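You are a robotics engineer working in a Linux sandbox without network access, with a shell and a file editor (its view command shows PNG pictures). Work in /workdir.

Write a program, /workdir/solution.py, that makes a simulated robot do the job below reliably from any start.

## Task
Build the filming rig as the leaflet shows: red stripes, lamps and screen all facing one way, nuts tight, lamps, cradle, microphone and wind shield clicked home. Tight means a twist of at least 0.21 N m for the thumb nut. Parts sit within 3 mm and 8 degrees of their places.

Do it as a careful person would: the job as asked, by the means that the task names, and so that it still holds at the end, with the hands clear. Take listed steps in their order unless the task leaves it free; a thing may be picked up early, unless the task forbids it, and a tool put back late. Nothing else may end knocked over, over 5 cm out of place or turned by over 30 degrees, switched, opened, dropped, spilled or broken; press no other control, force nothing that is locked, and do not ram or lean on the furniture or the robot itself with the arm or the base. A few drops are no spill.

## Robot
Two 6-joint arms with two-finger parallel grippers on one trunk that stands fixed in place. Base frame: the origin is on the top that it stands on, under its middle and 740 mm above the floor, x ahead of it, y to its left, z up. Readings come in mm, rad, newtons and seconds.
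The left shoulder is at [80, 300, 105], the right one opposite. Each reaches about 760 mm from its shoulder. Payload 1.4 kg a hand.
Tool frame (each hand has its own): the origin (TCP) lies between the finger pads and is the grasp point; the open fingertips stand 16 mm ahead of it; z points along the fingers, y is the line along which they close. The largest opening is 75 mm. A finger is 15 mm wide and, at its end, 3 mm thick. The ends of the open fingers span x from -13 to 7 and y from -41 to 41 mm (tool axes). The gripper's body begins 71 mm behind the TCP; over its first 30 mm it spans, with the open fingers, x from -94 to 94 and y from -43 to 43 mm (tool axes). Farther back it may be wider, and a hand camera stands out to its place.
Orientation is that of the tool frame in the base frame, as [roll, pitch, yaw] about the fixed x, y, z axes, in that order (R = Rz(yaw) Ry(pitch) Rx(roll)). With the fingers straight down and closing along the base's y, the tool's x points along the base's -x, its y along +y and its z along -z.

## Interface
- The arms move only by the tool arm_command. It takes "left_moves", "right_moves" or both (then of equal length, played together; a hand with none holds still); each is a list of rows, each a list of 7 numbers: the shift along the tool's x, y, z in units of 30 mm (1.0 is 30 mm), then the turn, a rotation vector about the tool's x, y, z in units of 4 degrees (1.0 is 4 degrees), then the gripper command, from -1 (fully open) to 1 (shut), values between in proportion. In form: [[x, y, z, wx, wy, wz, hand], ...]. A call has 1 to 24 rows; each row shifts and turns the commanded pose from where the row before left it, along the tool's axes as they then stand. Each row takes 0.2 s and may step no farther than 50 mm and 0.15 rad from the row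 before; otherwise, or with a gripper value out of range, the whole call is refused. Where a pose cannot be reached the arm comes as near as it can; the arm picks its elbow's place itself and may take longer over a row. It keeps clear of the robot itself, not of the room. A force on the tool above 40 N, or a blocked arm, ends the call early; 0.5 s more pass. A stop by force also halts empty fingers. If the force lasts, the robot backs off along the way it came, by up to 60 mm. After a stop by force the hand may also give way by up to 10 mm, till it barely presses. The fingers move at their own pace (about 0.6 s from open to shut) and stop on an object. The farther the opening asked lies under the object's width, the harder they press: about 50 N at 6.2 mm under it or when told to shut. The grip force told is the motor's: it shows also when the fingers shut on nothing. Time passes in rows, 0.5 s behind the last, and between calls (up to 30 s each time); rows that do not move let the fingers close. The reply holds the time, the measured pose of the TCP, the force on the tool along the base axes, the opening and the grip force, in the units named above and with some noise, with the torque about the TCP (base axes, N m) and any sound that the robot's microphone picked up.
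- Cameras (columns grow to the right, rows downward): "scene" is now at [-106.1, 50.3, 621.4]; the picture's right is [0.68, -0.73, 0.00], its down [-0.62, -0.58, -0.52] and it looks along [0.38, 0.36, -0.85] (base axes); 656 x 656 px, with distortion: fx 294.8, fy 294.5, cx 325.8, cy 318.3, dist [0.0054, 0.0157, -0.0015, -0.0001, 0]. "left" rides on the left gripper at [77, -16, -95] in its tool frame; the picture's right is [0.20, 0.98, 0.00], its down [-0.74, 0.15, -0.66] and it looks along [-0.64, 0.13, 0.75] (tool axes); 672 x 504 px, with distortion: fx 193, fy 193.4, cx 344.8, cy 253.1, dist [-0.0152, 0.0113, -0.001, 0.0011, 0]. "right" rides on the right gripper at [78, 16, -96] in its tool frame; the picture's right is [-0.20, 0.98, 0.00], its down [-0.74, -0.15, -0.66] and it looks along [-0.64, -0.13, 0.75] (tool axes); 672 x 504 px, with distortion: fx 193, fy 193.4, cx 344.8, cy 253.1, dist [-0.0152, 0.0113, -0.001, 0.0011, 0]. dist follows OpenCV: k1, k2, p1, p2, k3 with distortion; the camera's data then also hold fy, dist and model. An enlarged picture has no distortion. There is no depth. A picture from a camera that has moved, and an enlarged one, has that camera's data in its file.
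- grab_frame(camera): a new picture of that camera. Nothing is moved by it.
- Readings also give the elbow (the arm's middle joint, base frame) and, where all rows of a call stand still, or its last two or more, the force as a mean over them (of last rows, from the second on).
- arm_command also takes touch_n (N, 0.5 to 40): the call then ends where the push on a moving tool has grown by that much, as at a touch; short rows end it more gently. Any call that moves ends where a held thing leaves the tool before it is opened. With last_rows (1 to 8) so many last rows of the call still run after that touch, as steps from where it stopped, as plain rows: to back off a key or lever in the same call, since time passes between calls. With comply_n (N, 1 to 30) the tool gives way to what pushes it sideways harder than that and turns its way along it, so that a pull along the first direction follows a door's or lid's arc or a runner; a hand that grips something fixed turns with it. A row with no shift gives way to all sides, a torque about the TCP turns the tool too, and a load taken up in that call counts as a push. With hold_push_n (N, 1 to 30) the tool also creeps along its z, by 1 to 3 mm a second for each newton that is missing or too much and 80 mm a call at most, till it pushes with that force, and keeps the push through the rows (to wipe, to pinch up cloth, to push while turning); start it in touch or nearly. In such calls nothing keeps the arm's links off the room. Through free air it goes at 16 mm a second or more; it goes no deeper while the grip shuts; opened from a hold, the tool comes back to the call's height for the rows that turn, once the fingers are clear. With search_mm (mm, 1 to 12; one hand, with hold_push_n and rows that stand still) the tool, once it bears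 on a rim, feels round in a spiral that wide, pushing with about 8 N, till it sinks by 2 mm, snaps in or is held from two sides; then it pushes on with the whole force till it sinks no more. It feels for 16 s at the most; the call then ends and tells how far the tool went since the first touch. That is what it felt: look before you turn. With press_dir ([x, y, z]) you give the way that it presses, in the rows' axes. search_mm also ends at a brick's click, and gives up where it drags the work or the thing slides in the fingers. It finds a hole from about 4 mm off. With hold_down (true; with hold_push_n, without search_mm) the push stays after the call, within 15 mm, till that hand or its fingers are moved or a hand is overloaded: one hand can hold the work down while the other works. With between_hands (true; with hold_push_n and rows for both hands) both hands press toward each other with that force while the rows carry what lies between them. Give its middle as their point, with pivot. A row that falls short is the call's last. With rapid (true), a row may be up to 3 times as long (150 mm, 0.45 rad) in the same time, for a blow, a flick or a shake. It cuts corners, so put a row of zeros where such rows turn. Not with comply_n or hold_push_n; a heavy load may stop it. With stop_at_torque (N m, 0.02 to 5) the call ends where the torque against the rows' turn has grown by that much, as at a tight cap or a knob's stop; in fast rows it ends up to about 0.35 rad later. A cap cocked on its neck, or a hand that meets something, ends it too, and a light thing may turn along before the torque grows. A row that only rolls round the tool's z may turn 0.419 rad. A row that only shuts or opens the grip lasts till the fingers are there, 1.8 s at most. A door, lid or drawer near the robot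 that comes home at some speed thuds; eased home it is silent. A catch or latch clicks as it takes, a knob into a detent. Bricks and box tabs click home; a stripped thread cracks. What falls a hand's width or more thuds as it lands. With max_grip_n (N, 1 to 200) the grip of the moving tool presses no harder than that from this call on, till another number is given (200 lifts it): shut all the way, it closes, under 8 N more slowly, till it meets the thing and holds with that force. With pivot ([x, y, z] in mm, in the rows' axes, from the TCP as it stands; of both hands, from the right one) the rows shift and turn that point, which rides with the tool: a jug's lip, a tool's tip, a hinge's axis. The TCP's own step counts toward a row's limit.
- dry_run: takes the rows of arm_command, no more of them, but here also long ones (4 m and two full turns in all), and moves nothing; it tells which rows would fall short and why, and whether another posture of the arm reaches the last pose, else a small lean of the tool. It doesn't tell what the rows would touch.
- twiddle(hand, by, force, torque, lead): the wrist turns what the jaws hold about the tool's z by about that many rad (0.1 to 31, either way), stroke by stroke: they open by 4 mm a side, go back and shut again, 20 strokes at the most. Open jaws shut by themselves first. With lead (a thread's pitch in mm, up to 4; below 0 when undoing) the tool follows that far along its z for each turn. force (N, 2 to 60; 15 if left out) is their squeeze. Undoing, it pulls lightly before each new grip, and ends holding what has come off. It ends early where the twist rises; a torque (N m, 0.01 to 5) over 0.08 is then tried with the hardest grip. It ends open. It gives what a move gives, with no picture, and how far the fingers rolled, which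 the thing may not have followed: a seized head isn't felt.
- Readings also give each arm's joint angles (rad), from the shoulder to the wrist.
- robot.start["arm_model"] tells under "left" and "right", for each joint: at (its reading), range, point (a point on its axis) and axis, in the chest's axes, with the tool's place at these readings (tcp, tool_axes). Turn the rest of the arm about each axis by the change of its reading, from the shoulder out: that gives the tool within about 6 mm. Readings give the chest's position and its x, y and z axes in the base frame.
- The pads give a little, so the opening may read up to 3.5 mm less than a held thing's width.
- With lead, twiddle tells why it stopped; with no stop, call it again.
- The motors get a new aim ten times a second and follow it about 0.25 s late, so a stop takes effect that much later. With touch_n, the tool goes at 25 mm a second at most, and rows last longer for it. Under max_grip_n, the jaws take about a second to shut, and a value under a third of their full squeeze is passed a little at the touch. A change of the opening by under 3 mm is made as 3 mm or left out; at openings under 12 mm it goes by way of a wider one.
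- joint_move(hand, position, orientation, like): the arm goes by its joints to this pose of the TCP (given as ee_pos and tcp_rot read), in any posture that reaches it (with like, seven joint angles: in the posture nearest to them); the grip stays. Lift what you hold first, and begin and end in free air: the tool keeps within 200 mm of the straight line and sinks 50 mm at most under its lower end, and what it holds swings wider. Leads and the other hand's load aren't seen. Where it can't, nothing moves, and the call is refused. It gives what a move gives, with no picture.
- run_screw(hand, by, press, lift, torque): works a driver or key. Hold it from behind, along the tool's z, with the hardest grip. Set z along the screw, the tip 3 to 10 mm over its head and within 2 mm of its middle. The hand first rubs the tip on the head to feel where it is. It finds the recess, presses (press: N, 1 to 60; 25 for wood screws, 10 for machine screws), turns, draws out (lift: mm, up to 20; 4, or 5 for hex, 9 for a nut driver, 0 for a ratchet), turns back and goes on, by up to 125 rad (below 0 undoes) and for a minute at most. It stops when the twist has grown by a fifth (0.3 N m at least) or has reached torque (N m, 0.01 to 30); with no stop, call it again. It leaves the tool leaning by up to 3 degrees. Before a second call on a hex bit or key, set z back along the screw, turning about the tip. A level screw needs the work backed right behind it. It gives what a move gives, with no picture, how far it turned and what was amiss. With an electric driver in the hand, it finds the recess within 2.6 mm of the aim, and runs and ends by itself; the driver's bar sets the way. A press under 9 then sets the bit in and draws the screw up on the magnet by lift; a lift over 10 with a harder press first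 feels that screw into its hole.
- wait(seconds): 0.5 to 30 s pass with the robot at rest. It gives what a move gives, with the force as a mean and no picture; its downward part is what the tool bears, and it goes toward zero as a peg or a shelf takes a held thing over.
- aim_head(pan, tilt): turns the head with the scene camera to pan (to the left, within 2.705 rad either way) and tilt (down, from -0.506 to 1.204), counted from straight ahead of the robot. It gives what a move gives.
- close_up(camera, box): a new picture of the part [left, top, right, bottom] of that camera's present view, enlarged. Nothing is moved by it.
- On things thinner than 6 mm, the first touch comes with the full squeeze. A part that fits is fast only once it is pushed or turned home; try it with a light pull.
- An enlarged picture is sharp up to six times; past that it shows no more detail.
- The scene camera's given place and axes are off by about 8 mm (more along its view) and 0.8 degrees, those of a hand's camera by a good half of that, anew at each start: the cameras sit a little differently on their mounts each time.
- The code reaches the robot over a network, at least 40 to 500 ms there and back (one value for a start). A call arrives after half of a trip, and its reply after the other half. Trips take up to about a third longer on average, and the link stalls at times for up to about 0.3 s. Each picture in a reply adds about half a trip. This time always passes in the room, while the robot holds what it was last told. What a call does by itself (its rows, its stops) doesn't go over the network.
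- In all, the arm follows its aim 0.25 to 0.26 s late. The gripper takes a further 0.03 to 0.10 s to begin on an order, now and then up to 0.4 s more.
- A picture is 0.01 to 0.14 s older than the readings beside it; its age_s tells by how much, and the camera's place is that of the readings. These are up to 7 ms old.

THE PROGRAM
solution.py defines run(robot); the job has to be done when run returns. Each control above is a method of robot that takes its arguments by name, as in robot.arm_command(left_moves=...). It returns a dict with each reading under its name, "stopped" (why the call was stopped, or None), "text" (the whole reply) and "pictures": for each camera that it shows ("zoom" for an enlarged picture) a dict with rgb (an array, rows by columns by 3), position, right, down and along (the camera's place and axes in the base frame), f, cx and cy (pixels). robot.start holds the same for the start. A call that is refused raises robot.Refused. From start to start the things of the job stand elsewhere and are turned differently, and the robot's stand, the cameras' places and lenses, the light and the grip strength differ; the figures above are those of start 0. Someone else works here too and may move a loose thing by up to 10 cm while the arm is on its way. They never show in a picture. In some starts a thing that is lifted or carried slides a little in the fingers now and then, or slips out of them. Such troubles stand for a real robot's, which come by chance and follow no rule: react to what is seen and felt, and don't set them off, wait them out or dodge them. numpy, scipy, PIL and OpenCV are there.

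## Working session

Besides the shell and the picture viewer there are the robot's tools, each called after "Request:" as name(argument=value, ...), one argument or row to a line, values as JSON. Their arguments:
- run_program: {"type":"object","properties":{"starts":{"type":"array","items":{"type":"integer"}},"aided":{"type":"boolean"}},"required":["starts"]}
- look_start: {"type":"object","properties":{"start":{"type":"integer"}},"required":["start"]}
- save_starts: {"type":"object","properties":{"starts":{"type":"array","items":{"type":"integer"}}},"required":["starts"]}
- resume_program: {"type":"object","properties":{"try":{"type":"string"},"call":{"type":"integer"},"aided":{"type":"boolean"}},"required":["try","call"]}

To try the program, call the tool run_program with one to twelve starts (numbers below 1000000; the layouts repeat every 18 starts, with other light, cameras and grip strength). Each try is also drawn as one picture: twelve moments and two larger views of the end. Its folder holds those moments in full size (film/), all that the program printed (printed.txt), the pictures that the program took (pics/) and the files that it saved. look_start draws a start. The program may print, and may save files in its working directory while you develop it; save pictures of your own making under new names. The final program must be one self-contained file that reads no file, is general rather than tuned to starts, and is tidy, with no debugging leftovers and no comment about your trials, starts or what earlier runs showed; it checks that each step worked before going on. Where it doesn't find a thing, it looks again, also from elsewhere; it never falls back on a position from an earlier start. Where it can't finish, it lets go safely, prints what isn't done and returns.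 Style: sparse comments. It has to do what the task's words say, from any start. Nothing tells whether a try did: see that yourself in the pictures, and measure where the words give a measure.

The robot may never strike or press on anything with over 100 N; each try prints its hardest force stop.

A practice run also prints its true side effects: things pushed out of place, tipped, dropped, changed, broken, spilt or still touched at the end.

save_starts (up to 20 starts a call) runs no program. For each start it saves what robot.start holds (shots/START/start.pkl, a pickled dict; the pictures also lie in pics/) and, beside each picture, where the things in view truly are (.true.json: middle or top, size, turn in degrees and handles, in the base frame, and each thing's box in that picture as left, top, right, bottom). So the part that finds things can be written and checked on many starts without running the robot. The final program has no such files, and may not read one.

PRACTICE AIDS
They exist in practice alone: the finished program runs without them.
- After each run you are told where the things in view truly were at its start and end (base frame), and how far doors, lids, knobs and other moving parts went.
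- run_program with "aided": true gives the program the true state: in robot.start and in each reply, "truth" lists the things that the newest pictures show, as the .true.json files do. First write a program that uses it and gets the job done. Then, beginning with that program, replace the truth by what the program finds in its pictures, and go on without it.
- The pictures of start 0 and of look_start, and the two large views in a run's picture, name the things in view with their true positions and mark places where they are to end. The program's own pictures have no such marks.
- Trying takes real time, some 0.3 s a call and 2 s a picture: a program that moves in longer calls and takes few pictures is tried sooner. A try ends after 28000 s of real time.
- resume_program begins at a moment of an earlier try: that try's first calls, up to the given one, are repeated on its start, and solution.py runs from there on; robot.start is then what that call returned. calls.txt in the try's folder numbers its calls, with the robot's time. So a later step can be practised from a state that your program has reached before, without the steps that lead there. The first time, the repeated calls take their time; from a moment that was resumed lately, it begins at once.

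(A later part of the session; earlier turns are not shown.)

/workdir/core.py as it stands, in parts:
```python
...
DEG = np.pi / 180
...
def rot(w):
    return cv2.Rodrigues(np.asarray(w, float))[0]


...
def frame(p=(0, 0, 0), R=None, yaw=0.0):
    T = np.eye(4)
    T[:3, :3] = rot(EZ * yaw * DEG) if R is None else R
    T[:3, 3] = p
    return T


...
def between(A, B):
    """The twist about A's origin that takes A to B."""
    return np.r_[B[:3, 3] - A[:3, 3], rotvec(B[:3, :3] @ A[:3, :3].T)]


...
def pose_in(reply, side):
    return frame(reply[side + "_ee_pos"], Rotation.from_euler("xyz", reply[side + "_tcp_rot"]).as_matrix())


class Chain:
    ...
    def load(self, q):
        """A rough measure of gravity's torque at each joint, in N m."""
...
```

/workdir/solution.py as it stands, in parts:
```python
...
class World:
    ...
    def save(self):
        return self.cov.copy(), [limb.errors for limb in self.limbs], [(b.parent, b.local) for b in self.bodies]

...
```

```bash
cd /workdir && sed -n 536,700p solution.py; sed -n 1944,1988p solution.py; grep -n "PUSHES" solution.py
```

```text
def pose_in(reply, side):
    return frame(reply[side + "_ee_pos"], Rotation.from_euler("xyz", reply[side + "_tcp_rot"]).as_matrix())


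class Chain:
    """An arm's kinematics, for many postures at once."""
    JOINTS = [0, 1, 3, 4, 5, 6]

    def __init__(self, start, side):
        model, chest = start["arm_model"][side], np.array(start["chest position"])
        self.mount = inv(pose_in(start, side)) @ pose_of(start["pictures"][side])
        self.at, self.range, point, axis = (np.array(model[key], float)[self.JOINTS]
                                            for key in ("at", "range", "point", "axis"))
        self.point, self.axis = point + chest, unit(axis)
        self.tool = frame(model["tcp"] + chest, Rotation.from_matrix(np.transpose(model["tool_axes"])).as_matrix())
        self.foot = self.point[0] * (1, 1, 0)
        self.range[2, 0] = 26 * DEG     # a straight elbow is hard to steer

    def forward(self, q):
        """The tool's pose, and a point on each joint's axis with its direction."""
        q = np.asarray(q, float)
        T = np.tile(np.eye(4), q.shape[:-1] + (1, 1))
        points, axes = [], []
        for i, (point, axis) in enumerate(zip(self.point, self.axis)):
            points.append(T[..., :3, :3] @ point + T[..., :3, 3])
            axes.append(T[..., :3, :3] @ axis)
            K, angle = np.cross(np.eye(3), axis), (q[..., i] - self.at[i])[..., None, None]
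            turn = np.tile(np.eye(4), q.shape[:-1] + (1, 1))
            turn[..., :3, :3] += np.sin(angle) * K + (1 - np.cos(angle)) * (K @ K)
            turn[..., :3, 3] = point - turn[..., :3, :3] @ point
            T = T @ turn
        return T @ self.tool, np.stack(points, -2), np.stack(axes, -2)

    def guess(self, goals):
        """Rough joint angles, with the elbow up."""
        wrist = goals[:, :3] @ (-44, 0, -165, 1) - self.foot
        bearing, reach = np.arctan2(wrist[:, 1], wrist[:, 0]), norm(wrist[:, :2], axis=1)
        roll = wrap(np.arctan2(-goals[:, 0, 1], goals[:, 1, 1]) - bearing, 2 * np.pi)
        tilt = np.arctan2((goals[:, :2, 2] * unit(wrist[:, :2])).sum(1), -goals[:, 2, 2])
        shoulder, elbow, mirror = (reach - 275) / 270, 1.85 - (reach - 285) / 240, np.sign(self.axis[0, 2])
        return np.c_[mirror * bearing, shoulder, elbow, np.pi - tilt - shoulder - elbow, 0 * roll + np.pi / 2, -mirror * roll]

    def solve(self, goals, seed=None, within=0.1):
        """Joint angles for each goal, whatever the joints' ranges; NaN where the arm is too short."""
        goals = np.reshape(goals, (-1, 4, 4))
        q = np.array(np.broadcast_to(self.guess(goals) if seed is None else seed, (len(goals), 6)))
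        for _ in range(25):
            T, points, axes = self.forward(q)
            miss = np.c_[goals[:, :3, 3] - T[:, :3, 3], 200 * rotvec(goals[:, :3, :3] @ T[:, :3, :3].swapaxes(1, 2))]
            if np.abs(miss).max() < 0.005:
                break
            J = np.concatenate([np.cross(axes, T[:, None, :3, 3] - points), 200 * axes], 2)
            step = np.linalg.solve(J @ J.swapaxes(1, 2) + 25 * np.eye(6), J @ miss[..., None])[..., 0]
            q += step / np.maximum(1, np.abs(step).max(1, keepdims=True) / 0.5)
            q[:, 2] = np.maximum(q[:, 2], 0.1)
        return np.where(np.abs(miss).max(1, keepdims=True) < within, q, np.nan)

    def room(self, q):
        """How far the joints are from their limits, in degrees; the elbow's count half."""
        room = np.minimum(q - self.range[:, 0], self.range[:, 1] - q) * (1, 1, 0.5, 1, 1, 1)
        return np.nan_to_num(room.min(-1), nan=-9) / DEG

    def load(self, q):
        """A rough measure of gravity's torque at each joint, in N m."""
        T, points, axes = self.forward(q)
        hand = T[..., :3, :3] @ (-40, 0, -110) + T[..., :3, 3]
        lumps = [(points[..., 1:3, :].mean(-2), 13, 1), (points[..., 2:4, :].mean(-2), 10, 2),
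                 (points[..., 4, :], 4.5, 3), (points[..., 5, :], 4, 4), (hand, 6, 5)]
        return sum((np.cross(at[..., None, :] - points, -EZ * weight / 1000) * axes).sum(-1) * (np.arange(6) <= joint)
                   for at, weight, joint in lumps)

    def self_gap(self, q):
        """How much room the camera and the gripper's body have from the arm's foot and upper arm."""
        T, points, _ = self.forward(q)
        marks = np.array([self.mount[:3, 3]] + [(x, y, -85) for x in (-85, -40, 0) for y in (-35, 35)])
        marks = marks @ T[..., :3, :3].swapaxes(-1, -2) + T[..., None, :3, 3]
        gaps = []
        for a, b, radius in ((points[..., 1:2, :], points[..., 2:3, :], (62,) + (76,) * 6),
                             (self.foot, self.foot + 105 * EZ, (83,) + (93,) * 6)):
            along = np.clip(((marks - a) * (b - a)).sum(-1) / ((b - a) ** 2).sum(-1), 0, 1)
            gaps.append((norm(marks - a - along[..., None] * (b - a), axis=-1) - radius).min(-1))
        return np.minimum(*gaps)


class Body:
    """A thing whose pose is known relative to its parent; local is None until it has been found."""

    def __init__(self, kind, slot, parent=None, local=None):
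        self.kind, self.shape, self.slot = kind, SHAPES[kind], slot
        self.parent, self.local, self.share, self.misses = parent, local, np.nan, 0
        self.astray = None      # where it was last seen, once it has fallen
        self.homes = []         # (parent, local) of its slot and its seat
        self.top = self.shape.corners[:, 2].max()

    @property
    def pose(self):
        return self.local if self.parent is None else self.parent.pose @ self.local

    @property
    def corners(self):
        return apply(self.pose, self.shape.corners)

    @property
    def middle(self):
        return apply(self.pose, self.shape.middle)

    @property
    def root(self):
        return self if self.parent is None else self.parent.root

    def known_homes(self):
        return [parent.pose @ local for parent, local in self.homes if parent.root.local is not None]


class Limb:
    """Where an arm truly is: its readings, corrected by offsets, sag, a fading drift and a tilted stand."""
    DRIFT = np.array([0.15, 0.15, 0.15, 0.25, 0.25, 0.25]) * DEG

    def __init__(self, world, chain, side):
        self.side = side
        self.world, self.chain, self.q, self.errors = world, chain, chain.at, np.zeros((4, 6))
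        later = bool(world.limbs)
        self.slot = world.grow(np.r_[np.array([3 * later, 3, 3, 3, 3, 3, 0, 0.2, 0.2, 1, 1, 0]) * DEG, self.DRIFT,
                                     8 * later, 8 * later, 4, DEG, DEG, 0])
        world.limbs.append(self)
        self.tool = world.add("tool", local=self.tool_at(self.q))
        self.camera = world.add("camera", self.tool, chain.mount, 4.5, 0.3)
        self.fingers = [world.add(f"{side} finger {k}", self.tool, frame()) for k in (-1, 1)]

    def bend(self, q):
        return self.errors[0] + self.errors[1] * self.chain.load(q) + self.errors[2]

    def stand(self):
        return twisted(frame(), self.errors[3], self.chain.foot)

    def tool_at(self, q):
        return self.stand() @ self.chain.forward(q + self.bend(q))[0]

    def joints_for(self, poses, seed=None):
        """The joint readings at which the tool truly has these poses."""
        true = self.chain.solve(inv(self.stand()) @ np.reshape(poses, (-1, 4, 4)), seed)
        return true - self.bend(true - self.bend(true))

    def update(self, reading, angles):
        q = self.chain.solve(reading, np.take(angles, self.chain.JOINTS), np.inf)[0]
        self.fade(np.exp(-norm(q - self.q) / 0.6))
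        self.q, self.tool.local = q, self.tool_at(q)

    def fade(self, keep):
        cov, drift = self.world.cov, slice(self.slot.start + 12, self.slot.start + 18)
        self.errors = self.errors * np.c_[[1, 1, keep, 1]]
        cov[drift] *= keep
        cov[:, drift] *= keep
        cov[drift, drift] += np.diag(self.DRIFT ** 2 * (1 - keep ** 2))

    def open_to(self, gap):
        for finger, sign in zip(self.fingers, (-1, 1)):
            finger.local = frame(EY * sign * gap / 2)

    def motion(self):
        _, points, axes = self.chain.forward(self.q + self.bend(self.q))
        joints = np.c_[np.cross(points, axes), axes].T
        return np.c_[joints, joints * self.chain.load(self.q), joints, carrier(frame(self.chain.foot))]


PITCH = 1.25
PUSHES = (8, 13, 19, 25, 30, 34)


class Seat:
    """Where a part is to end, on the thing that takes it."""

    def __init__(self, body, parent, place):
        self.body, self.parent, self.place, self.part = body, parent, place, PARTS[body.kind]
        self.turn, self.clicked, self.stuck, self.misses = 0, False, False, 0
        body.homes.append((parent, self.local))

    @property
    def local(self):
        return frame(self.place, yaw=self.turn)

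    @property
    def pose(self):
        return self.parent.pose @ self.local

    @property
    def aim(self):
        """After a few misses the part is aimed beside where the seat is seen, each time another way."""
        n = max(0, self.misses - 1)
        way = np.array([np.cos(2.4 * n), np.sin(2.4 * n) * (1.8 if self.body.kind == "phone" else 1)])
        return way * 0.8 * np.sqrt(n % 9)

    def offset(self):
        """How far the part is off to the side where it enters, and how high it is."""
        T = inv(self.pose) @ self.body.pose
        return np.r_[apply(T, EZ * max(0, self.part.entry - T[2, 3]))[:2], T[2, 3]]

    def entered(self):
        T = inv(self.pose) @ self.body.pose
        faces_right = len(self.part.turns) > 1 or abs(yaw_of(T)) < 8
        return norm(T[:2, 3]) < 3.5 and lean_of(T) < 8 and faces_right and -4 < T[2, 3] < max(4, self.part.entry - 2)

    def goal(self, arm, height, aside=(0, 0)):
        """The tool's pose that holds the part at a height over the seat."""
        aside = self.aim + aside
        pose = self.pose @ frame((*aside, height)) @ inv(self.body.local)
        mouth = apply(self.pose, (*aside, max(height, self.part.entry)))
        return arm.leaned(pose, mouth, self.pose[:3, 1] if self.body.kind in ("bar", "phone") else None)


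1945:PUSHES = (8, 13, 19, 25, 30, 34)
2245:            for force in () if arm.grasp.drop else PUSHES[1:] if part.clicks and not part.soft else (4,):
2298:                self.press_on(seat, PUSHES if seat.part.clicks else (3, 7))
```

```bash
cd /workdir && cat > /tmp/short.py <<'EOF'
import pickle, glob, re, sys
import numpy as np
sys.path.insert(0,'/workdir')
from core import *
np.set_printoptions(precision=1,suppress=True,linewidth=190)
for run in ('029_start57','029_start69'):
    start, rec = pickle.load(open(f'runs/{run}/log.pkl', 'rb'))
    cmd = {s: pose_in(start, s) for s in ('left','right')}; show = 0; t = 0; n = 0
    for i, (k, kw, r) in enumerate(rec):
        if k == 'joint_move':
            cmd[kw['hand']] = frame(kw['position'], Rotation.from_euler('xyz', kw['orientation']).as_matrix()); side = kw['hand']; rows = []
        elif k == 'arm_command':
            side = 'left' if 'left_moves' in kw else 'right'; rows = kw[side + '_moves']
            for row in rows:
                cmd[side] = cmd[side] @ frame(np.array(row[:3]) * 30, rot(np.array(row[3:6]) * 4 * DEG))
        else:
            t = r.get('time_s', t); continue
        short = [l for l in r['text'].split('\n') if 'out of reach' in l]
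        if short and n < 14: show = 4; n += 1
        if show:
            m = between(cmd[side], pose_in(r, side))
            print(run, i, k, side, len(rows), 'rows', round(r['time_s'] - t, 1), 's  read-sum', m[:3], m[3:] / DEG, (short[0][55:] if short else ''), r['stopped'] or '')
            show -= 1
        if r['stopped']: cmd[side] = pose_in(r, side)
        t = r['time_s']
EOF
python3 /tmp/short.py
```

```text
029_start57 64 arm_command left 24 rows 1.3 s  read-sum [ -5.8 -98.4 -54.3] [-38.6 -19.1 111.3] n: row 3 (row 3: joint 4 at its end (1 is at the shoulder); short by 19.0 mm and 0.105 rad) 
029_start57 65 arm_command left 6 rows 1.1 s  read-sum [ -21.5 -105.8  -69.9] [-43.3 -23.3 121.5] n: row 2 (row 2: joint 4 at its end (1 is at the shoulder); short by 5.0 mm and 0.07 rad) 
029_start57 67 joint_move left 0 rows 1.8 s  read-sum [ 0.6  0.1 -4.1] [-0.5  0.4 -0.1]  
029_start57 68 arm_command left 24 rows 1.7 s  read-sum [143.3 194.9 -32.5] [ 26.3   9.1 -50.7] n: row 5 (row 5: joint 4 at its end (1 is at the shoulder); short by 5.0 mm and 0.087 rad) 
029_start57 69 arm_command left 4 rows 1.5 s  read-sum [144.4 250.5 -26.8] [ 25.8  10.  -50.6]  
029_start57 71 joint_move left 0 rows 2.1 s  read-sum [-0.2 -0.  -0.4] [-0.1  0.4  0.1]  
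029_start57 72 arm_command left 20 rows 4.7 s  read-sum [1.5 0.3 0.5] [ 0.2 -0.2 -0.2]  
029_start57 86 arm_command left 24 rows 1.2 s  read-sum [  -7.5 -101.   -58.7] [-38.2 -18.2 111.6] n: row 3 (row 3: joint 4 at its end (1 is at the shoulder); short by 19.0 mm and 0.105 rad) 
029_start57 87 arm_command left 6 rows 1.1 s  read-sum [ -23.5 -109.4  -78.2] [-42.6 -22.1 121.6] n: row 2 (row 2: joint 4 at its end (1 is at the shoulder); short by 5.0 mm and 0.07 rad) 
029_start57 89 joint_move left 0 rows 1.8 s  read-sum [-0.3  0.3 -4.4] [-0.3  0.5  0. ]  
029_start57 90 arm_command left 24 rows 1.7 s  read-sum [126.4 181.3 -40.7] [ 24.6   9.8 -52.9] n: row 5 (row 5: joint 4 at its end (1 is at the shoulder); short by 2.0 mm and 0.052 rad) 
029_start57 91 arm_command left 5 rows 1.6 s  read-sum [126.4 251.3 -27.8] [ 24.7  10.3 -52.4]  
029_start57 93 joint_move left 0 rows 1.9 s  read-sum [1.4 1.1 0.8] [0.3 0.  0.1]  
029_start57 94 arm_command left 20 rows 4.7 s  read-sum [ 1.2  2.  -0.3] [ 0.4 -0.2  0. ]  
029_start69 97 arm_command right 24 rows 1.6 s  read-sum [-158.   446.9 -103.5] [  5.8  44.1 -46.3] an: row 4 (row 4: joint 4 at its end (1 is at the shoulder); short by 17.0 mm and 0.07 rad) 
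029_start69 98 arm_command right 5 rows 1.7 s  read-sum [-173.4  466.4 -110.9] [  3.7  43.5 -48.4]  
029_start69 100 arm_command right 24 rows 0.9 s  read-sum [-108.8  345.3  -66.6] [  5.5  26.  -34.9] an: row 1 (row 1: joint 4 at its end (1 is at the shoulder); short by 7.0 mm and 0.017 rad) 
029_start69 101 arm_command right 24 rows 1.2 s  read-sum [-47.9 226.2 -20.5] [  5.3  10.3 -22.2] an: row 3 (row 3: joint 4 at its end (1 is at the shoulder); short by 7.0 mm and 0.017 rad) 
029_start69 102 arm_command right 24 rows 1.5 s  read-sum [ 12.8 115.7  23.3] [  6.   -4.4 -10.2] an: row 4 (row 4: joint 4 at its end (1 is at the shoulder); short by 7.0 mm and 0.017 rad) 
029_start69 103 arm_command right 8 rows 2.0 s  read-sum [ 25.7 101.2  38.5] [ 6.8 -5.5 -9.1] an: row 6 (row 6: joint 4 at its end (1 is at the shoulder); short by 7.0 mm and 0.017 rad) 
029_start69 104 joint_move right 0 rows 1.4 s  read-sum [11.  33.4 31.1] [13.1 -4.2 -0. ]  
029_start69 105 arm_command right 24 rows 0.8 s  read-sum [-214.2  425.5 -108.9] [ -5.4  54.2 -47.6] an: row 1 (row 1: joint 4 at its end (1 is at the shoulder); short by 11.0 mm and 0.017 rad) 
029_start69 106 arm_command right 3 rows 1.1 s  read-sum [-212.7  440.4 -114.4] [ -3.8  53.1 -48.7] an: row 2 (row 2: joint 4 at its end (1 is at the shoulder); short by 7.0 mm and 0.017 rad) 
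029_start69 108 arm_command right 24 rows 1.2 s  read-sum [-136.8  329.9  -69.4] [  3.8  30.2 -37. ] an: row 2 (row 2: joint 4 at its end (1 is at the shoulder); short by 7.0 mm and 0.017 rad) 
029_start69 109 arm_command right 24 rows 1.3 s  read-sum [-59.6 222.7 -23.6] [  9.1   8.1 -26. ] an: row 3 (row 3: joint 4 at its end (1 is at the shoulder); short by 7.0 mm and 0.017 rad) 
029_start69 110 arm_command right 24 rows 1.3 s  read-sum [ 17.  111.8  20.7] [ 14.4 -14.1 -12.2] an: row 3 (row 3: joint 4 at its end (1 is at the shoulder); short by 7.0 mm and 0.017 rad) 
029_start69 111 arm_command right 9 rows 1.7 s  read-sum [45.5 73.5 37.4] [ 14.5 -21.5  -7.6] an: row 5 (row 5: joint 4 at its end (1 is at the shoulder); short by 7.0 mm and 0.017 rad) 
029_start69 112 arm_command right 24 rows 1.2 s  read-sum [-209.9  373.9  -88.8] [-15.4  46.6 -44.3] an: row 1 (row 1: joint 4 at its end (1 is at the shoulder); short by 11.0 mm and 0.105 rad) 
029_start69 113 arm_command right 7 rows 0.9 s  read-sum [-211.3  452.1 -112.6] [ -7.6  54.4 -54.9] an: row 1 (row 1: joint 4 at its end (1 is at the shoulder); short by 10.0 mm and 0.035 rad) 
029_start69 115 arm_command right 24 rows 1.3 s  read-sum [-137.6  339.6  -70.3] [ -2.4  33.3 -42.2] an: row 3 (row 3: joint 4 at its end (1 is at the shoulder); short by 7.0 mm and 0.017 rad) 
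029_start69 116 arm_command right 24 rows 1.1 s  read-sum [-63.1 219.  -26.6] [  1.3  11.1 -28.6] an: row 3 (row 3: joint 4 at its end (1 is at the shoulder); short by 7.0 mm and 0.017 rad) stopped in row 3 (right hand): the force on the tool passed its limit at 40 N (the readings are from after the stop); the commanded pose is now the measured one
029_start69 117 arm_command right 24 rows 1.9 s  read-sum [-188.6  292.3  -59.8] [-18.9  32.9 -35.9] an: row 1 (row 1: joint 4 at its end (1 is at the shoulder); short by 18.0 mm and 0.122 rad) 
029_start69 118 arm_command right 11 rows 0.9 s  read-sum [-209.1  454.3 -107.3] [ -8.3  53.6 -59.1] an: row 1 (row 1: joint 4 at its end (1 is at the shoulder); short by 24.0 mm and 0.087 rad) 
```

```bash
cd /workdir && for s in 2018 2036; do echo == $s; ls runs/037_start$s/pics | grep png | sort -n | awk -F_ '$1>800' | tr '\n' ' '; echo; done; awk 'NR>1 && NR>=880 && NR<=1420 {printf "%s:%.1f%s ", $1, $2-t, substr($4,1,1)} {t=$2}' runs/037_start2036/calls.txt
```

```text
== 2018
801_right.png 805_right.png 809_right.png 812_zoom.png 815_zoom.png 823_right.png 830_right.png 835_left.png 838_zoom.png 841_zoom.png 844_zoom.png 854_left.png 860_left.png 863_zoom.png 866_zoom.png 878_left.png 884_left.png 887_zoom.png 890_zoom.png 896_left.png 900_left.png 903_zoom.png 906_zoom.png 919_left.png 924_left.png 927_zoom.png 930_zoom.png 936_left.png 943_left.png 946_zoom.png 949_zoom.png 961_left.png 962_zoom.png 969_left.png 973_zoom.png 976_zoom.png 982_left.png 986_left.png 989_zoom.png 992_zoom.png 1004_zoom.png 1007_zoom.png 1024_zoom.png 1027_zoom.png 1043_zoom.png 1046_zoom.png 1074_left.png 1078_zoom.png 1082_zoom.png 1106_zoom.png 1110_zoom.png 1136_zoom.png 1140_zoom.png 1167_zoom.png 1171_zoom.png 1201_left.png 1205_zoom.png 1209_zoom.png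 1239_left.png 1240_zoom.png 1245_left.png 1248_zoom.png 1251_zoom.png 1259_left.png 1265_left.png 1268_zoom.png 1271_zoom.png 1281_left.png 1282_zoom.png 1288_left.png 1291_zoom.png 1294_zoom.png 1302_left.png 1306_left.png 1309_zoom.png 1312_zoom.png 1324_left.png 1325_zoom.png 1332_left.png 1335_zoom.png 1338_zoom.png 1344_left.png 1350_left.png 1354_right.png 1357_zoom.png 1360_zoom.png 1363_zoom.png 1376_right.png 1381_right.png 1386_right.png 1389_zoom.png 1390_zoom.png 1393_zoom.png 1394_zoom.png 1411_right.png 1412_zoom.png 
== 2036
803_zoom.png 809_left.png 813_left.png 816_zoom.png 819_zoom.png 830_left.png 834_left.png 837_zoom.png 840_zoom.png 848_left.png 855_left.png 858_zoom.png 861_zoom.png 874_left.png 875_zoom.png 882_left.png 885_zoom.png 888_zoom.png 896_left.png 900_left.png 903_zoom.png 906_zoom.png 921_zoom.png 924_zoom.png 940_zoom.png 943_zoom.png 959_zoom.png 962_zoom.png 978_left.png 981_zoom.png 984_zoom.png 1003_zoom.png 1007_zoom.png 1025_zoom.png 1029_zoom.png 1046_zoom.png 1050_zoom.png 1083_left.png 1087_zoom.png 1091_zoom.png 1118_zoom.png 1122_zoom.png 1150_zoom.png 1154_zoom.png 1172_zoom.png 1176_zoom.png 1200_left.png 1204_zoom.png 1208_zoom.png 1234_zoom.png 1238_zoom.png 1265_zoom.png 1269_zoom.png 1288_zoom.png 1292_zoom.png 1313_left.png 1317_zoom.png 1321_zoom.png 1348_zoom.png 1352_zoom.png 1376_zoom.png 1380_zoom.png 1403_zoom.png 1407_zoom.png 1429_left.png 1433_zoom.png 1437_zoom.png 1465_left.png 1466_zoom.png 1470_left.png 1473_zoom.png 1476_zoom.png 1484_left.png 1490_left.png 1493_zoom.png 1496_zoom.png 1509_left.png 1510_zoom.png 1516_left.png 1519_zoom.png 1522_zoom.png 1528_left.png 1532_left.png 1535_zoom.png 1538_zoom.png 1548_left.png 1549_zoom.png 1558_right.png 1562_right.png 1566_right.png 1570_right.png 1579_left.png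 1582_zoom.png 1585_zoom.png 1591_left.png 1597_left.png 1601_right.png 1604_zoom.png 1607_zoom.png 1610_zoom.png 1624_right.png 1628_right.png 1631_zoom.png 1632_zoom.png 1635_zoom.png 1636_zoom.png 1656_right.png 1657_zoom.png 
880:1.2w 881:0.3c 882:1.7a 883:1.3w 884:0.9a 885:1.3w 886:1.0a 887:1.2w 888:1.0a 889:1.2w 890:1.8a 891:1.6a 892:4.3a 893:4.2a 894:4.3a 895:1.8a 896:1.3w 897:0.3c 898:2.0a 899:1.2w 900:0.3c 901:1.8a 902:1.2w 903:1.8a 904:1.5a 905:4.3a 906:4.2a 907:4.2a 908:2.0a 909:1.2w 910:1.0a 911:1.4w 912:2.0a 913:1.3w 914:0.2g 915:2.2a 916:1.2w 917:0.3c 918:1.9a 919:1.3w 920:0.2c 921:1.8a 922:1.2w 923:1.0a 924:1.2w 925:1.2a 926:1.2w 927:2.0a 928:1.9a 929:4.5a 930:4.5a 931:4.4a 932:2.1a 933:1.2w 934:0.2c 935:2.1a 936:1.3w 937:0.3c 938:2.0a 939:1.3w 940:2.0a 941:1.8a 942:4.5a 943:4.5a 944:4.6a 945:2.0a 946:1.2w 947:0.3c 948:1.9a 949:1.3w 950:0.2c 951:1.9a 952:1.3w 953:2.1a 954:2.0a 955:4.6a 956:4.5a 957:4.5a 958:2.1a 959:1.3w 960:0.3c 961:1.9a 962:1.2w 963:0.3c 964:1.9a 965:1.3w 966:1.3a 967:1.3w 968:1.1a 969:1.3w 970:1.2a 971:1.2w 972:2.0a 973:2.0a 974:4.6a 975:4.6a 976:4.5a 977:2.3a 978:1.2w 979:1.3a 980:1.2w 981:2.3a 982:1.3w 983:0.2g 984:2.4a 985:1.2w 986:0.3c 987:2.2a 988:1.2w 989:0.3c 990:2.2a 991:1.2w 992:1.3a 993:1.4w 994:1.2a 995:1.2w 996:1.2a 997:1.3w 998:2.1a 999:1.8a 1000:4.5a 1001:4.5a 1002:4.6a 1003:2.0a 1004:1.3w 1005:0.2c 1006:2.0a 1007:1.2w 1008:0.3c 1009:1.9a 1010:1.2w 1011:1.3a 1012:1.4w 1013:1.2a 1014:1.2w 1015:1.3a 1016:1.2w 1017:2.2a 1018:4.7a 1019:1.8a 1020:4.5a 1021:4.5a 1022:4.6a 1023:2.0a 1024:1.3w 1025:0.2c 1026:2.0a 1027:1.2w 1028:0.3c 1029:1.9a 1030:1.2w 1031:2.3a 1032:1.9a 1033:4.5a 1034:4.5a 1035:4.5a 1036:2.1a 1037:1.3w 1038:0.2c 1039:2.0a 1040:1.3w 1041:0.3c 1042:2.1a 1043:1.2w 1044:2.1a 1045:1.9a 1046:4.5a 1047:4.4a 1048:4.5a 1049:2.3a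 1050:1.3w 1051:1.3a 1052:1.2w 1053:2.2a 1054:1.2w 1055:0.2g 1056:2.5a 1057:1.3w 1058:0.2c 1059:1.8a 1060:1.3w 1061:0.3c 1062:1.9a 1063:1.4w 1064:1.2a 1065:1.2w 1066:1.2a 1067:1.2w 1068:1.2a 1069:1.3w 1070:2.2a 1071:2.0a 1072:4.5a 1073:4.5a 1074:4.4a 1075:2.1a 1076:1.3w 1077:0.2c 1078:2.0a 1079:1.2w 1080:0.3c 1081:1.9a 1082:1.3w 1083:1.1a 1084:1.3w 1085:1.2a 1086:1.3w 1087:1.2a 1088:1.2w 1089:2.0a 1090:2.1a 1091:4.4a 1092:4.6a 1093:4.4a 1094:2.0a 1095:1.3w 1096:0.2c 1097:2.1a 1098:1.2w 1099:0.3c 1100:2.0a 1101:1.2w 1102:2.1a 1103:4.5a 1104:1.8a 1105:4.4a 1106:4.5a 1107:4.5a 1108:2.0a 1109:1.3w 1110:0.2c 1111:2.0a 1112:1.2w 1113:0.3c 1114:1.8a 1115:1.2w 1116:2.1a 1117:1.8a 1118:4.5a 1119:4.5a 1120:4.6a 1121:2.2a 1122:1.2w 1123:2.2a 1124:1.3w 1125:0.3g 1126:2.3a 1127:1.3w 1128:0.2c 1129:1.9a 1130:1.2w 1131:0.2c 1132:1.9a 1133:1.3w 1134:1.2a 1135:1.2w 1136:1.3a 1137:1.2w 1138:1.2a 1139:1.2w 1140:2.3a 1141:1.9a 1142:4.5a 1143:4.5a 1144:4.5a 1145:2.0a 1146:1.3w 1147:0.2c 1148:1.8a 1149:1.2w 1150:0.3c 1151:1.9a 1152:1.2w 1153:1.3a 1154:1.3w 1155:1.2a 1156:1.3w 1157:1.2a 1158:1.2w 1159:2.1a 1160:4.5a 1161:4.6a 1162:1.7a 1163:1.7a 1164:1.3w 1165:0.2c 1166:1.9a 1167:1.2w 1168:0.3c 1169:1.9a 1170:1.2w 1171:1.3a 1172:1.2w 1173:1.3a 1174:1.3w 1175:2.1a 1176:1.8a 1177:4.5a 1178:4.6a 1179:4.5a 1180:2.0a 1181:1.3w 1182:0.2c 1183:1.9a 1184:1.4w 1185:0.3c 1186:2.0a 1187:1.2w 1188:2.2a 1189:1.8a 1190:4.5a 1191:4.5a 1192:4.5a 1193:2.5a 1194:1.3w 1195:2.3a 1196:1.3w 1197:0.2g 1198:2.4a 1199:1.3w 1200:0.2c 1201:2.0a 1202:1.3w 1203:0.2c 1204:2.0a 1205:1.2w 1206:1.3a 1207:1.2w 1208:1.3a 1209:1.2w 1210:1.2a 1211:1.2w 1212:2.2a 1213:1.8a 1214:1.9a 1215:1.2a 1216:1.0a 1217:1.1a 1218:1.0j 1219:2.2a 1220:1.5j 1221:2.9a 1222:1.3w 1223:0.3g 1224:1.0c 1225:2.5j 1226:4.9a 1227:1.2w 1228:0.3g 1229:1.7a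 1230:1.3w 1231:0.2c 1232:1.9a 1233:1.2w 1234:0.3c 1235:1.4a 1236:1.3w 1237:0.9a 1238:1.2w 1239:1.5a 1240:2.0a 1241:1.2w 1242:0.3g 1243:2.4j 1244:5.6a 1245:3.7a 1246:1.4a 1247:1.3w 1248:0.2g 1249:2.3a 1250:1.3w 1251:0.2c 1252:1.8a 1253:1.4w 1254:0.3c 1255:1.7a 1256:1.2w 1257:1.0a 1258:1.3w 1259:1.7a 1260:1.8a 1261:1.9a 1262:0.9a 1263:1.2a 1264:1.6a 1265:1.3w 1266:0.3g 1267:1.4c 1268:2.7j 1269:1.2a 1270:5.6a 1271:1.8a 1272:1.3w 1273:0.3g 1274:1.6a 1275:1.2w 1276:0.3c 1277:1.8a 1278:1.2w 1279:0.2c 1280:1.5a 1281:1.3w 1282:1.5a 1283:2.0a 1284:1.2w 1285:0.3g 1286:2.5j 1287:4.4a 1288:1.2w 1289:0.4g 1290:2.1a 1291:1.3w 1292:0.2c 1293:1.9a 1294:1.2w 1295:0.4c 1296:1.8a 1297:1.3w 1298:1.8a 1299:1.8a 1300:1.9a 1301:0.9a 1302:1.1a 1303:1.6a 1304:1.3w 1305:0.2g 1306:1.2c 1307:2.7j 1308:1.2a 1309:5.6a 1310:2.1a 1311:1.3w 1312:1.6j 1313:3.9a 1314:1.3w 1315:0.2g 1316:2.8j 1317:2.8a 1318:1.2w 1319:0.3g 1320:2.6j 1321:4.1a 1322:1.4w 1323:0.2g 1324:3.0j 1325:3.8a 1326:1.2w 1327:0.3g 1328:4.1j 1329:1.6a 1330:5.5a 1331:1.3w 1332:1.8j 1333:2.7a 1334:1.3w 1335:0.2g 1336:1.3a 1337:1.2w 1338:0.3c 1339:1.8a 1340:1.3w 1341:0.2c 1342:1.3a 1343:1.2w 1344:1.5a 1345:1.9a 1346:1.3w 1347:0.3g 1348:2.6j 1349:1.2a 1350:5.6a 1351:2.5a 1352:1.3w 1353:0.2g 1354:2.4j 1355:3.9a 1356:1.3w 1357:0.2g 1358:3.1a 1359:1.3w 1360:0.3c 1361:1.7a 1362:1.3w 1363:0.3c 1364:1.8a 1365:1.3w 1366:0.2c 1367:1.4a 1368:1.3w 1369:1.1a 1370:1.2w 1371:1.5a 1372:1.5a 1373:2.4a 1374:1.2w 1375:1.6j 1376:1.5a 1377:5.6a 1378:1.2a 1379:1.2w 1380:0.2g 1381:3.7j 1382:4.3a 1383:1.3w 1384:0.2g 1385:2.6a 1386:1.3w 1387:0.2c 1388:1.1c 1389:3.4a 1390:1.3w 1391:0.2c 1392:1.2c 1393:1.3j 1394:1.3w 1395:0.9j 1396:1.3w 1397:1.0j 1398:1.2w 1399:1.0j 1400:1.2w 1401:1.0j 1402:1.0j 1403:1.0j 1404:1.0j 1405:1.1j 1406:0.9j 1407:1.0j 1408:1.0j 1409:1.3a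 1410:2.1a 1411:1.3w 1412:0.3g 1413:0.9c 1414:3.0j 1415:1.5a 1416:5.6a 1417:2.6a 1418:1.3w 1419:1.7j 1420:4.4a 
```

```bash
cd /workdir && python3 - <<'EOF'
from PIL import Image, ImageDraw
fs = [('2036',n) for n in '885_zoom 888_zoom 896_left 900_left 903_zoom 906_zoom 924_zoom 984_zoom 1007_zoom 1091_zoom 1208_zoom 1321_zoom 1433_zoom 1437_zoom 1465_left 1466_zoom'.split()] + [('2018',n) for n in '986_left 992_zoom 1209_zoom 1240_zoom'.split()]
n=4; W,H=450,338
sheet = Image.new("RGB", (W*n, H*5))
for i,(s,f) in enumerate(fs):
    im = Image.open(f'runs/037_start{s}/pics/{f}.png').convert('RGB'); im.thumbnail((W,H))
    im = im.point(lambda v: int(255*(v/255)**0.7))
    ImageDraw.Draw(im).text((4,4), s+' '+f, fill=(255,255,0)); sheet.paste(im,(i%n*W,i//n*H))
sheet.save('/tmp/s2.png')
EOF
for n in 903_zoom 906_zoom 924_zoom 984_zoom 1437_zoom 1465_left 1496_zoom; do echo $n $(cat runs/037_start2036/pics/$n.json | tr -d '\n ' | cut -c1-200); done;  for n in 946_zoom 992_zoom 1209_zoom; do echo 2018 $n $(cat runs/037_start2018/pics/$n.json | tr -d '\n ' | cut -c1-200); done; sed -n 287,313p solution.py
```

```text
903_zoom {"position":[159.9,251.3,293.5],"right":[0.9858,0.1671,0.0118],"down":[0.0676,-0.4613,0.8847],"along":[0.1533,-0.8714,-0.4661],"f":600.7,"cx":331.2,"cy":410.2,"age_s":0.052}
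906_zoom {"position":[161.2,249.6,292.4],"right":[0.9843,0.1763,0.01],"down":[0.0768,-0.4786,0.8747],"along":[0.1589,-0.8602,-0.4845],"f":609.2,"cx":332.9,"cy":406.1,"age_s":0.023}
924_zoom {"position":[158.8,251.5,292.5],"right":[0.985,0.1719,0.0162],"down":[0.0689,-0.477,0.8763],"along":[0.1583,-0.8619,-0.4817],"f":609.2,"cx":332.9,"cy":406.1,"age_s":0.031}
984_zoom {"position":[160.9,252.6,290.7],"right":[0.9856,0.1686,0.0042],"down":[0.0777,-0.4762,0.8759],"along":[0.1497,-0.863,-0.4826],"f":612.1,"cx":331.3,"cy":406.9,"age_s":0.043}
1437_zoom {"position":[159.1,253.9,293.0],"right":[0.9887,0.148,0.0257],"down":[0.0473,-0.469,0.8819],"along":[0.1426,-0.8707,-0.4708],"f":620.8,"cx":329.5,"cy":414.1,"age_s":0.048}
1465_left {"position":[70.5,267.6,269.5],"right":[0.6968,0.7134,-0.0748],"down":[0.337,-0.2335,0.9121],"along":[0.6331,-0.6607,-0.403],"f":193.0,"cx":344.8,"cy":253.1,"fy":193.4,"dist":[-0.0152,0.0113,-0.001,0.
1496_zoom {"position":[99.1,429.9,292.2],"right":[-0.1734,0.9847,0.0179],"down":[0.4418,0.0616,0.895],"along":[0.8802,0.1632,-0.4458],"f":700.2,"cx":357.9,"cy":396.5,"age_s":0.033}
2018 946_zoom {"position":[62.4,427.9,289.6],"right":[-0.1814,0.9819,0.0545],"down":[0.4127,0.0257,0.9106],"along":[0.8927,0.1876,-0.4099],"f":665.8,"cx":325.5,"cy":415.3,"age_s":0.02}
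2018 992_zoom {"position":[159.5,247.6,293.0],"right":[0.9833,0.1819,0.0072],"down":[0.0819,-0.4769,0.8752],"along":[0.1627,-0.8599,-0.4838],"f":616.1,"cx":311.8,"cy":403.2,"age_s":0.031}
2018 1209_zoom {"position":[155.0,249.5,296.3],"right":[0.9867,0.1598,0.029],"down":[0.0487,-0.4613,0.8859],"along":[0.1549,-0.8727,-0.463],"f":627.0,"cx":309.9,"cy":410.8,"age_s":0.02}
def lamp_shape():
    s = Shape().box(both(5.9), both(5.9), (0, 12), "any", skip=("z+",)).box(both(9), both(9), (12, 22))
    s.box((-9.8, 9.8), both(26.8), (22.2, 71.8), "dark", skip=("x+y-", "x+y+", "x+z-"))
    s.box((-25.9, -9.8), both(21.3), (22.2, 61.9), "dark", skip=("x+",)).patch((-23.1, -9.8), both(18.5), 61.9, "dark")
    s.box((9.8, 17.8), both(26.8), (22.2, 25), "dark", skip=("x-", "z+"))
    for k in (-1, 1):
        s.box((9.8, 17.8), side(k, 23.7, 26.8), (22.2, 71.8), "dark", skip=("x-",))
        s.box((14.9, 17.8), side(k, 20.5, 23.7), (25, 71.8), "dark", skip=("y" + "-+"[k > 0],))
    return s


def cradle_shape():
    s = Shape().box(both(5.9), both(5.9), (0, 12), "any", skip=("z+",)).box(both(9.8), both(9.8), (12, 35.5), "dark")
    s.box(both(5.3), both(74.9), (36.5, 40)).box((5.3, 8.6), both(74.9), (36.5, 47), "dark")
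    s.box((-8.6, -5.3), both(74.9), (36.5, 52), "dark").box((-8.6, -5.3), both(29.9), (52, 74), "dark", skip=("z-",))
    for k in (-1, 1):
        s.box(both(8.6), side(k, 74.9, 77.8), (36.5, 57.9), "dark")
    return s


def battery_shape():
    s = Shape().box(both(5.8), both(17.8), (0, 53.9), "blue")
    for k in (-1, 1):
        s.patch(k * 5.9, both(17.8), (43, 49), "any", k * EX).patch(both(5.8), k * 17.9, (43, 49), "any", k * EY)
    return s
```

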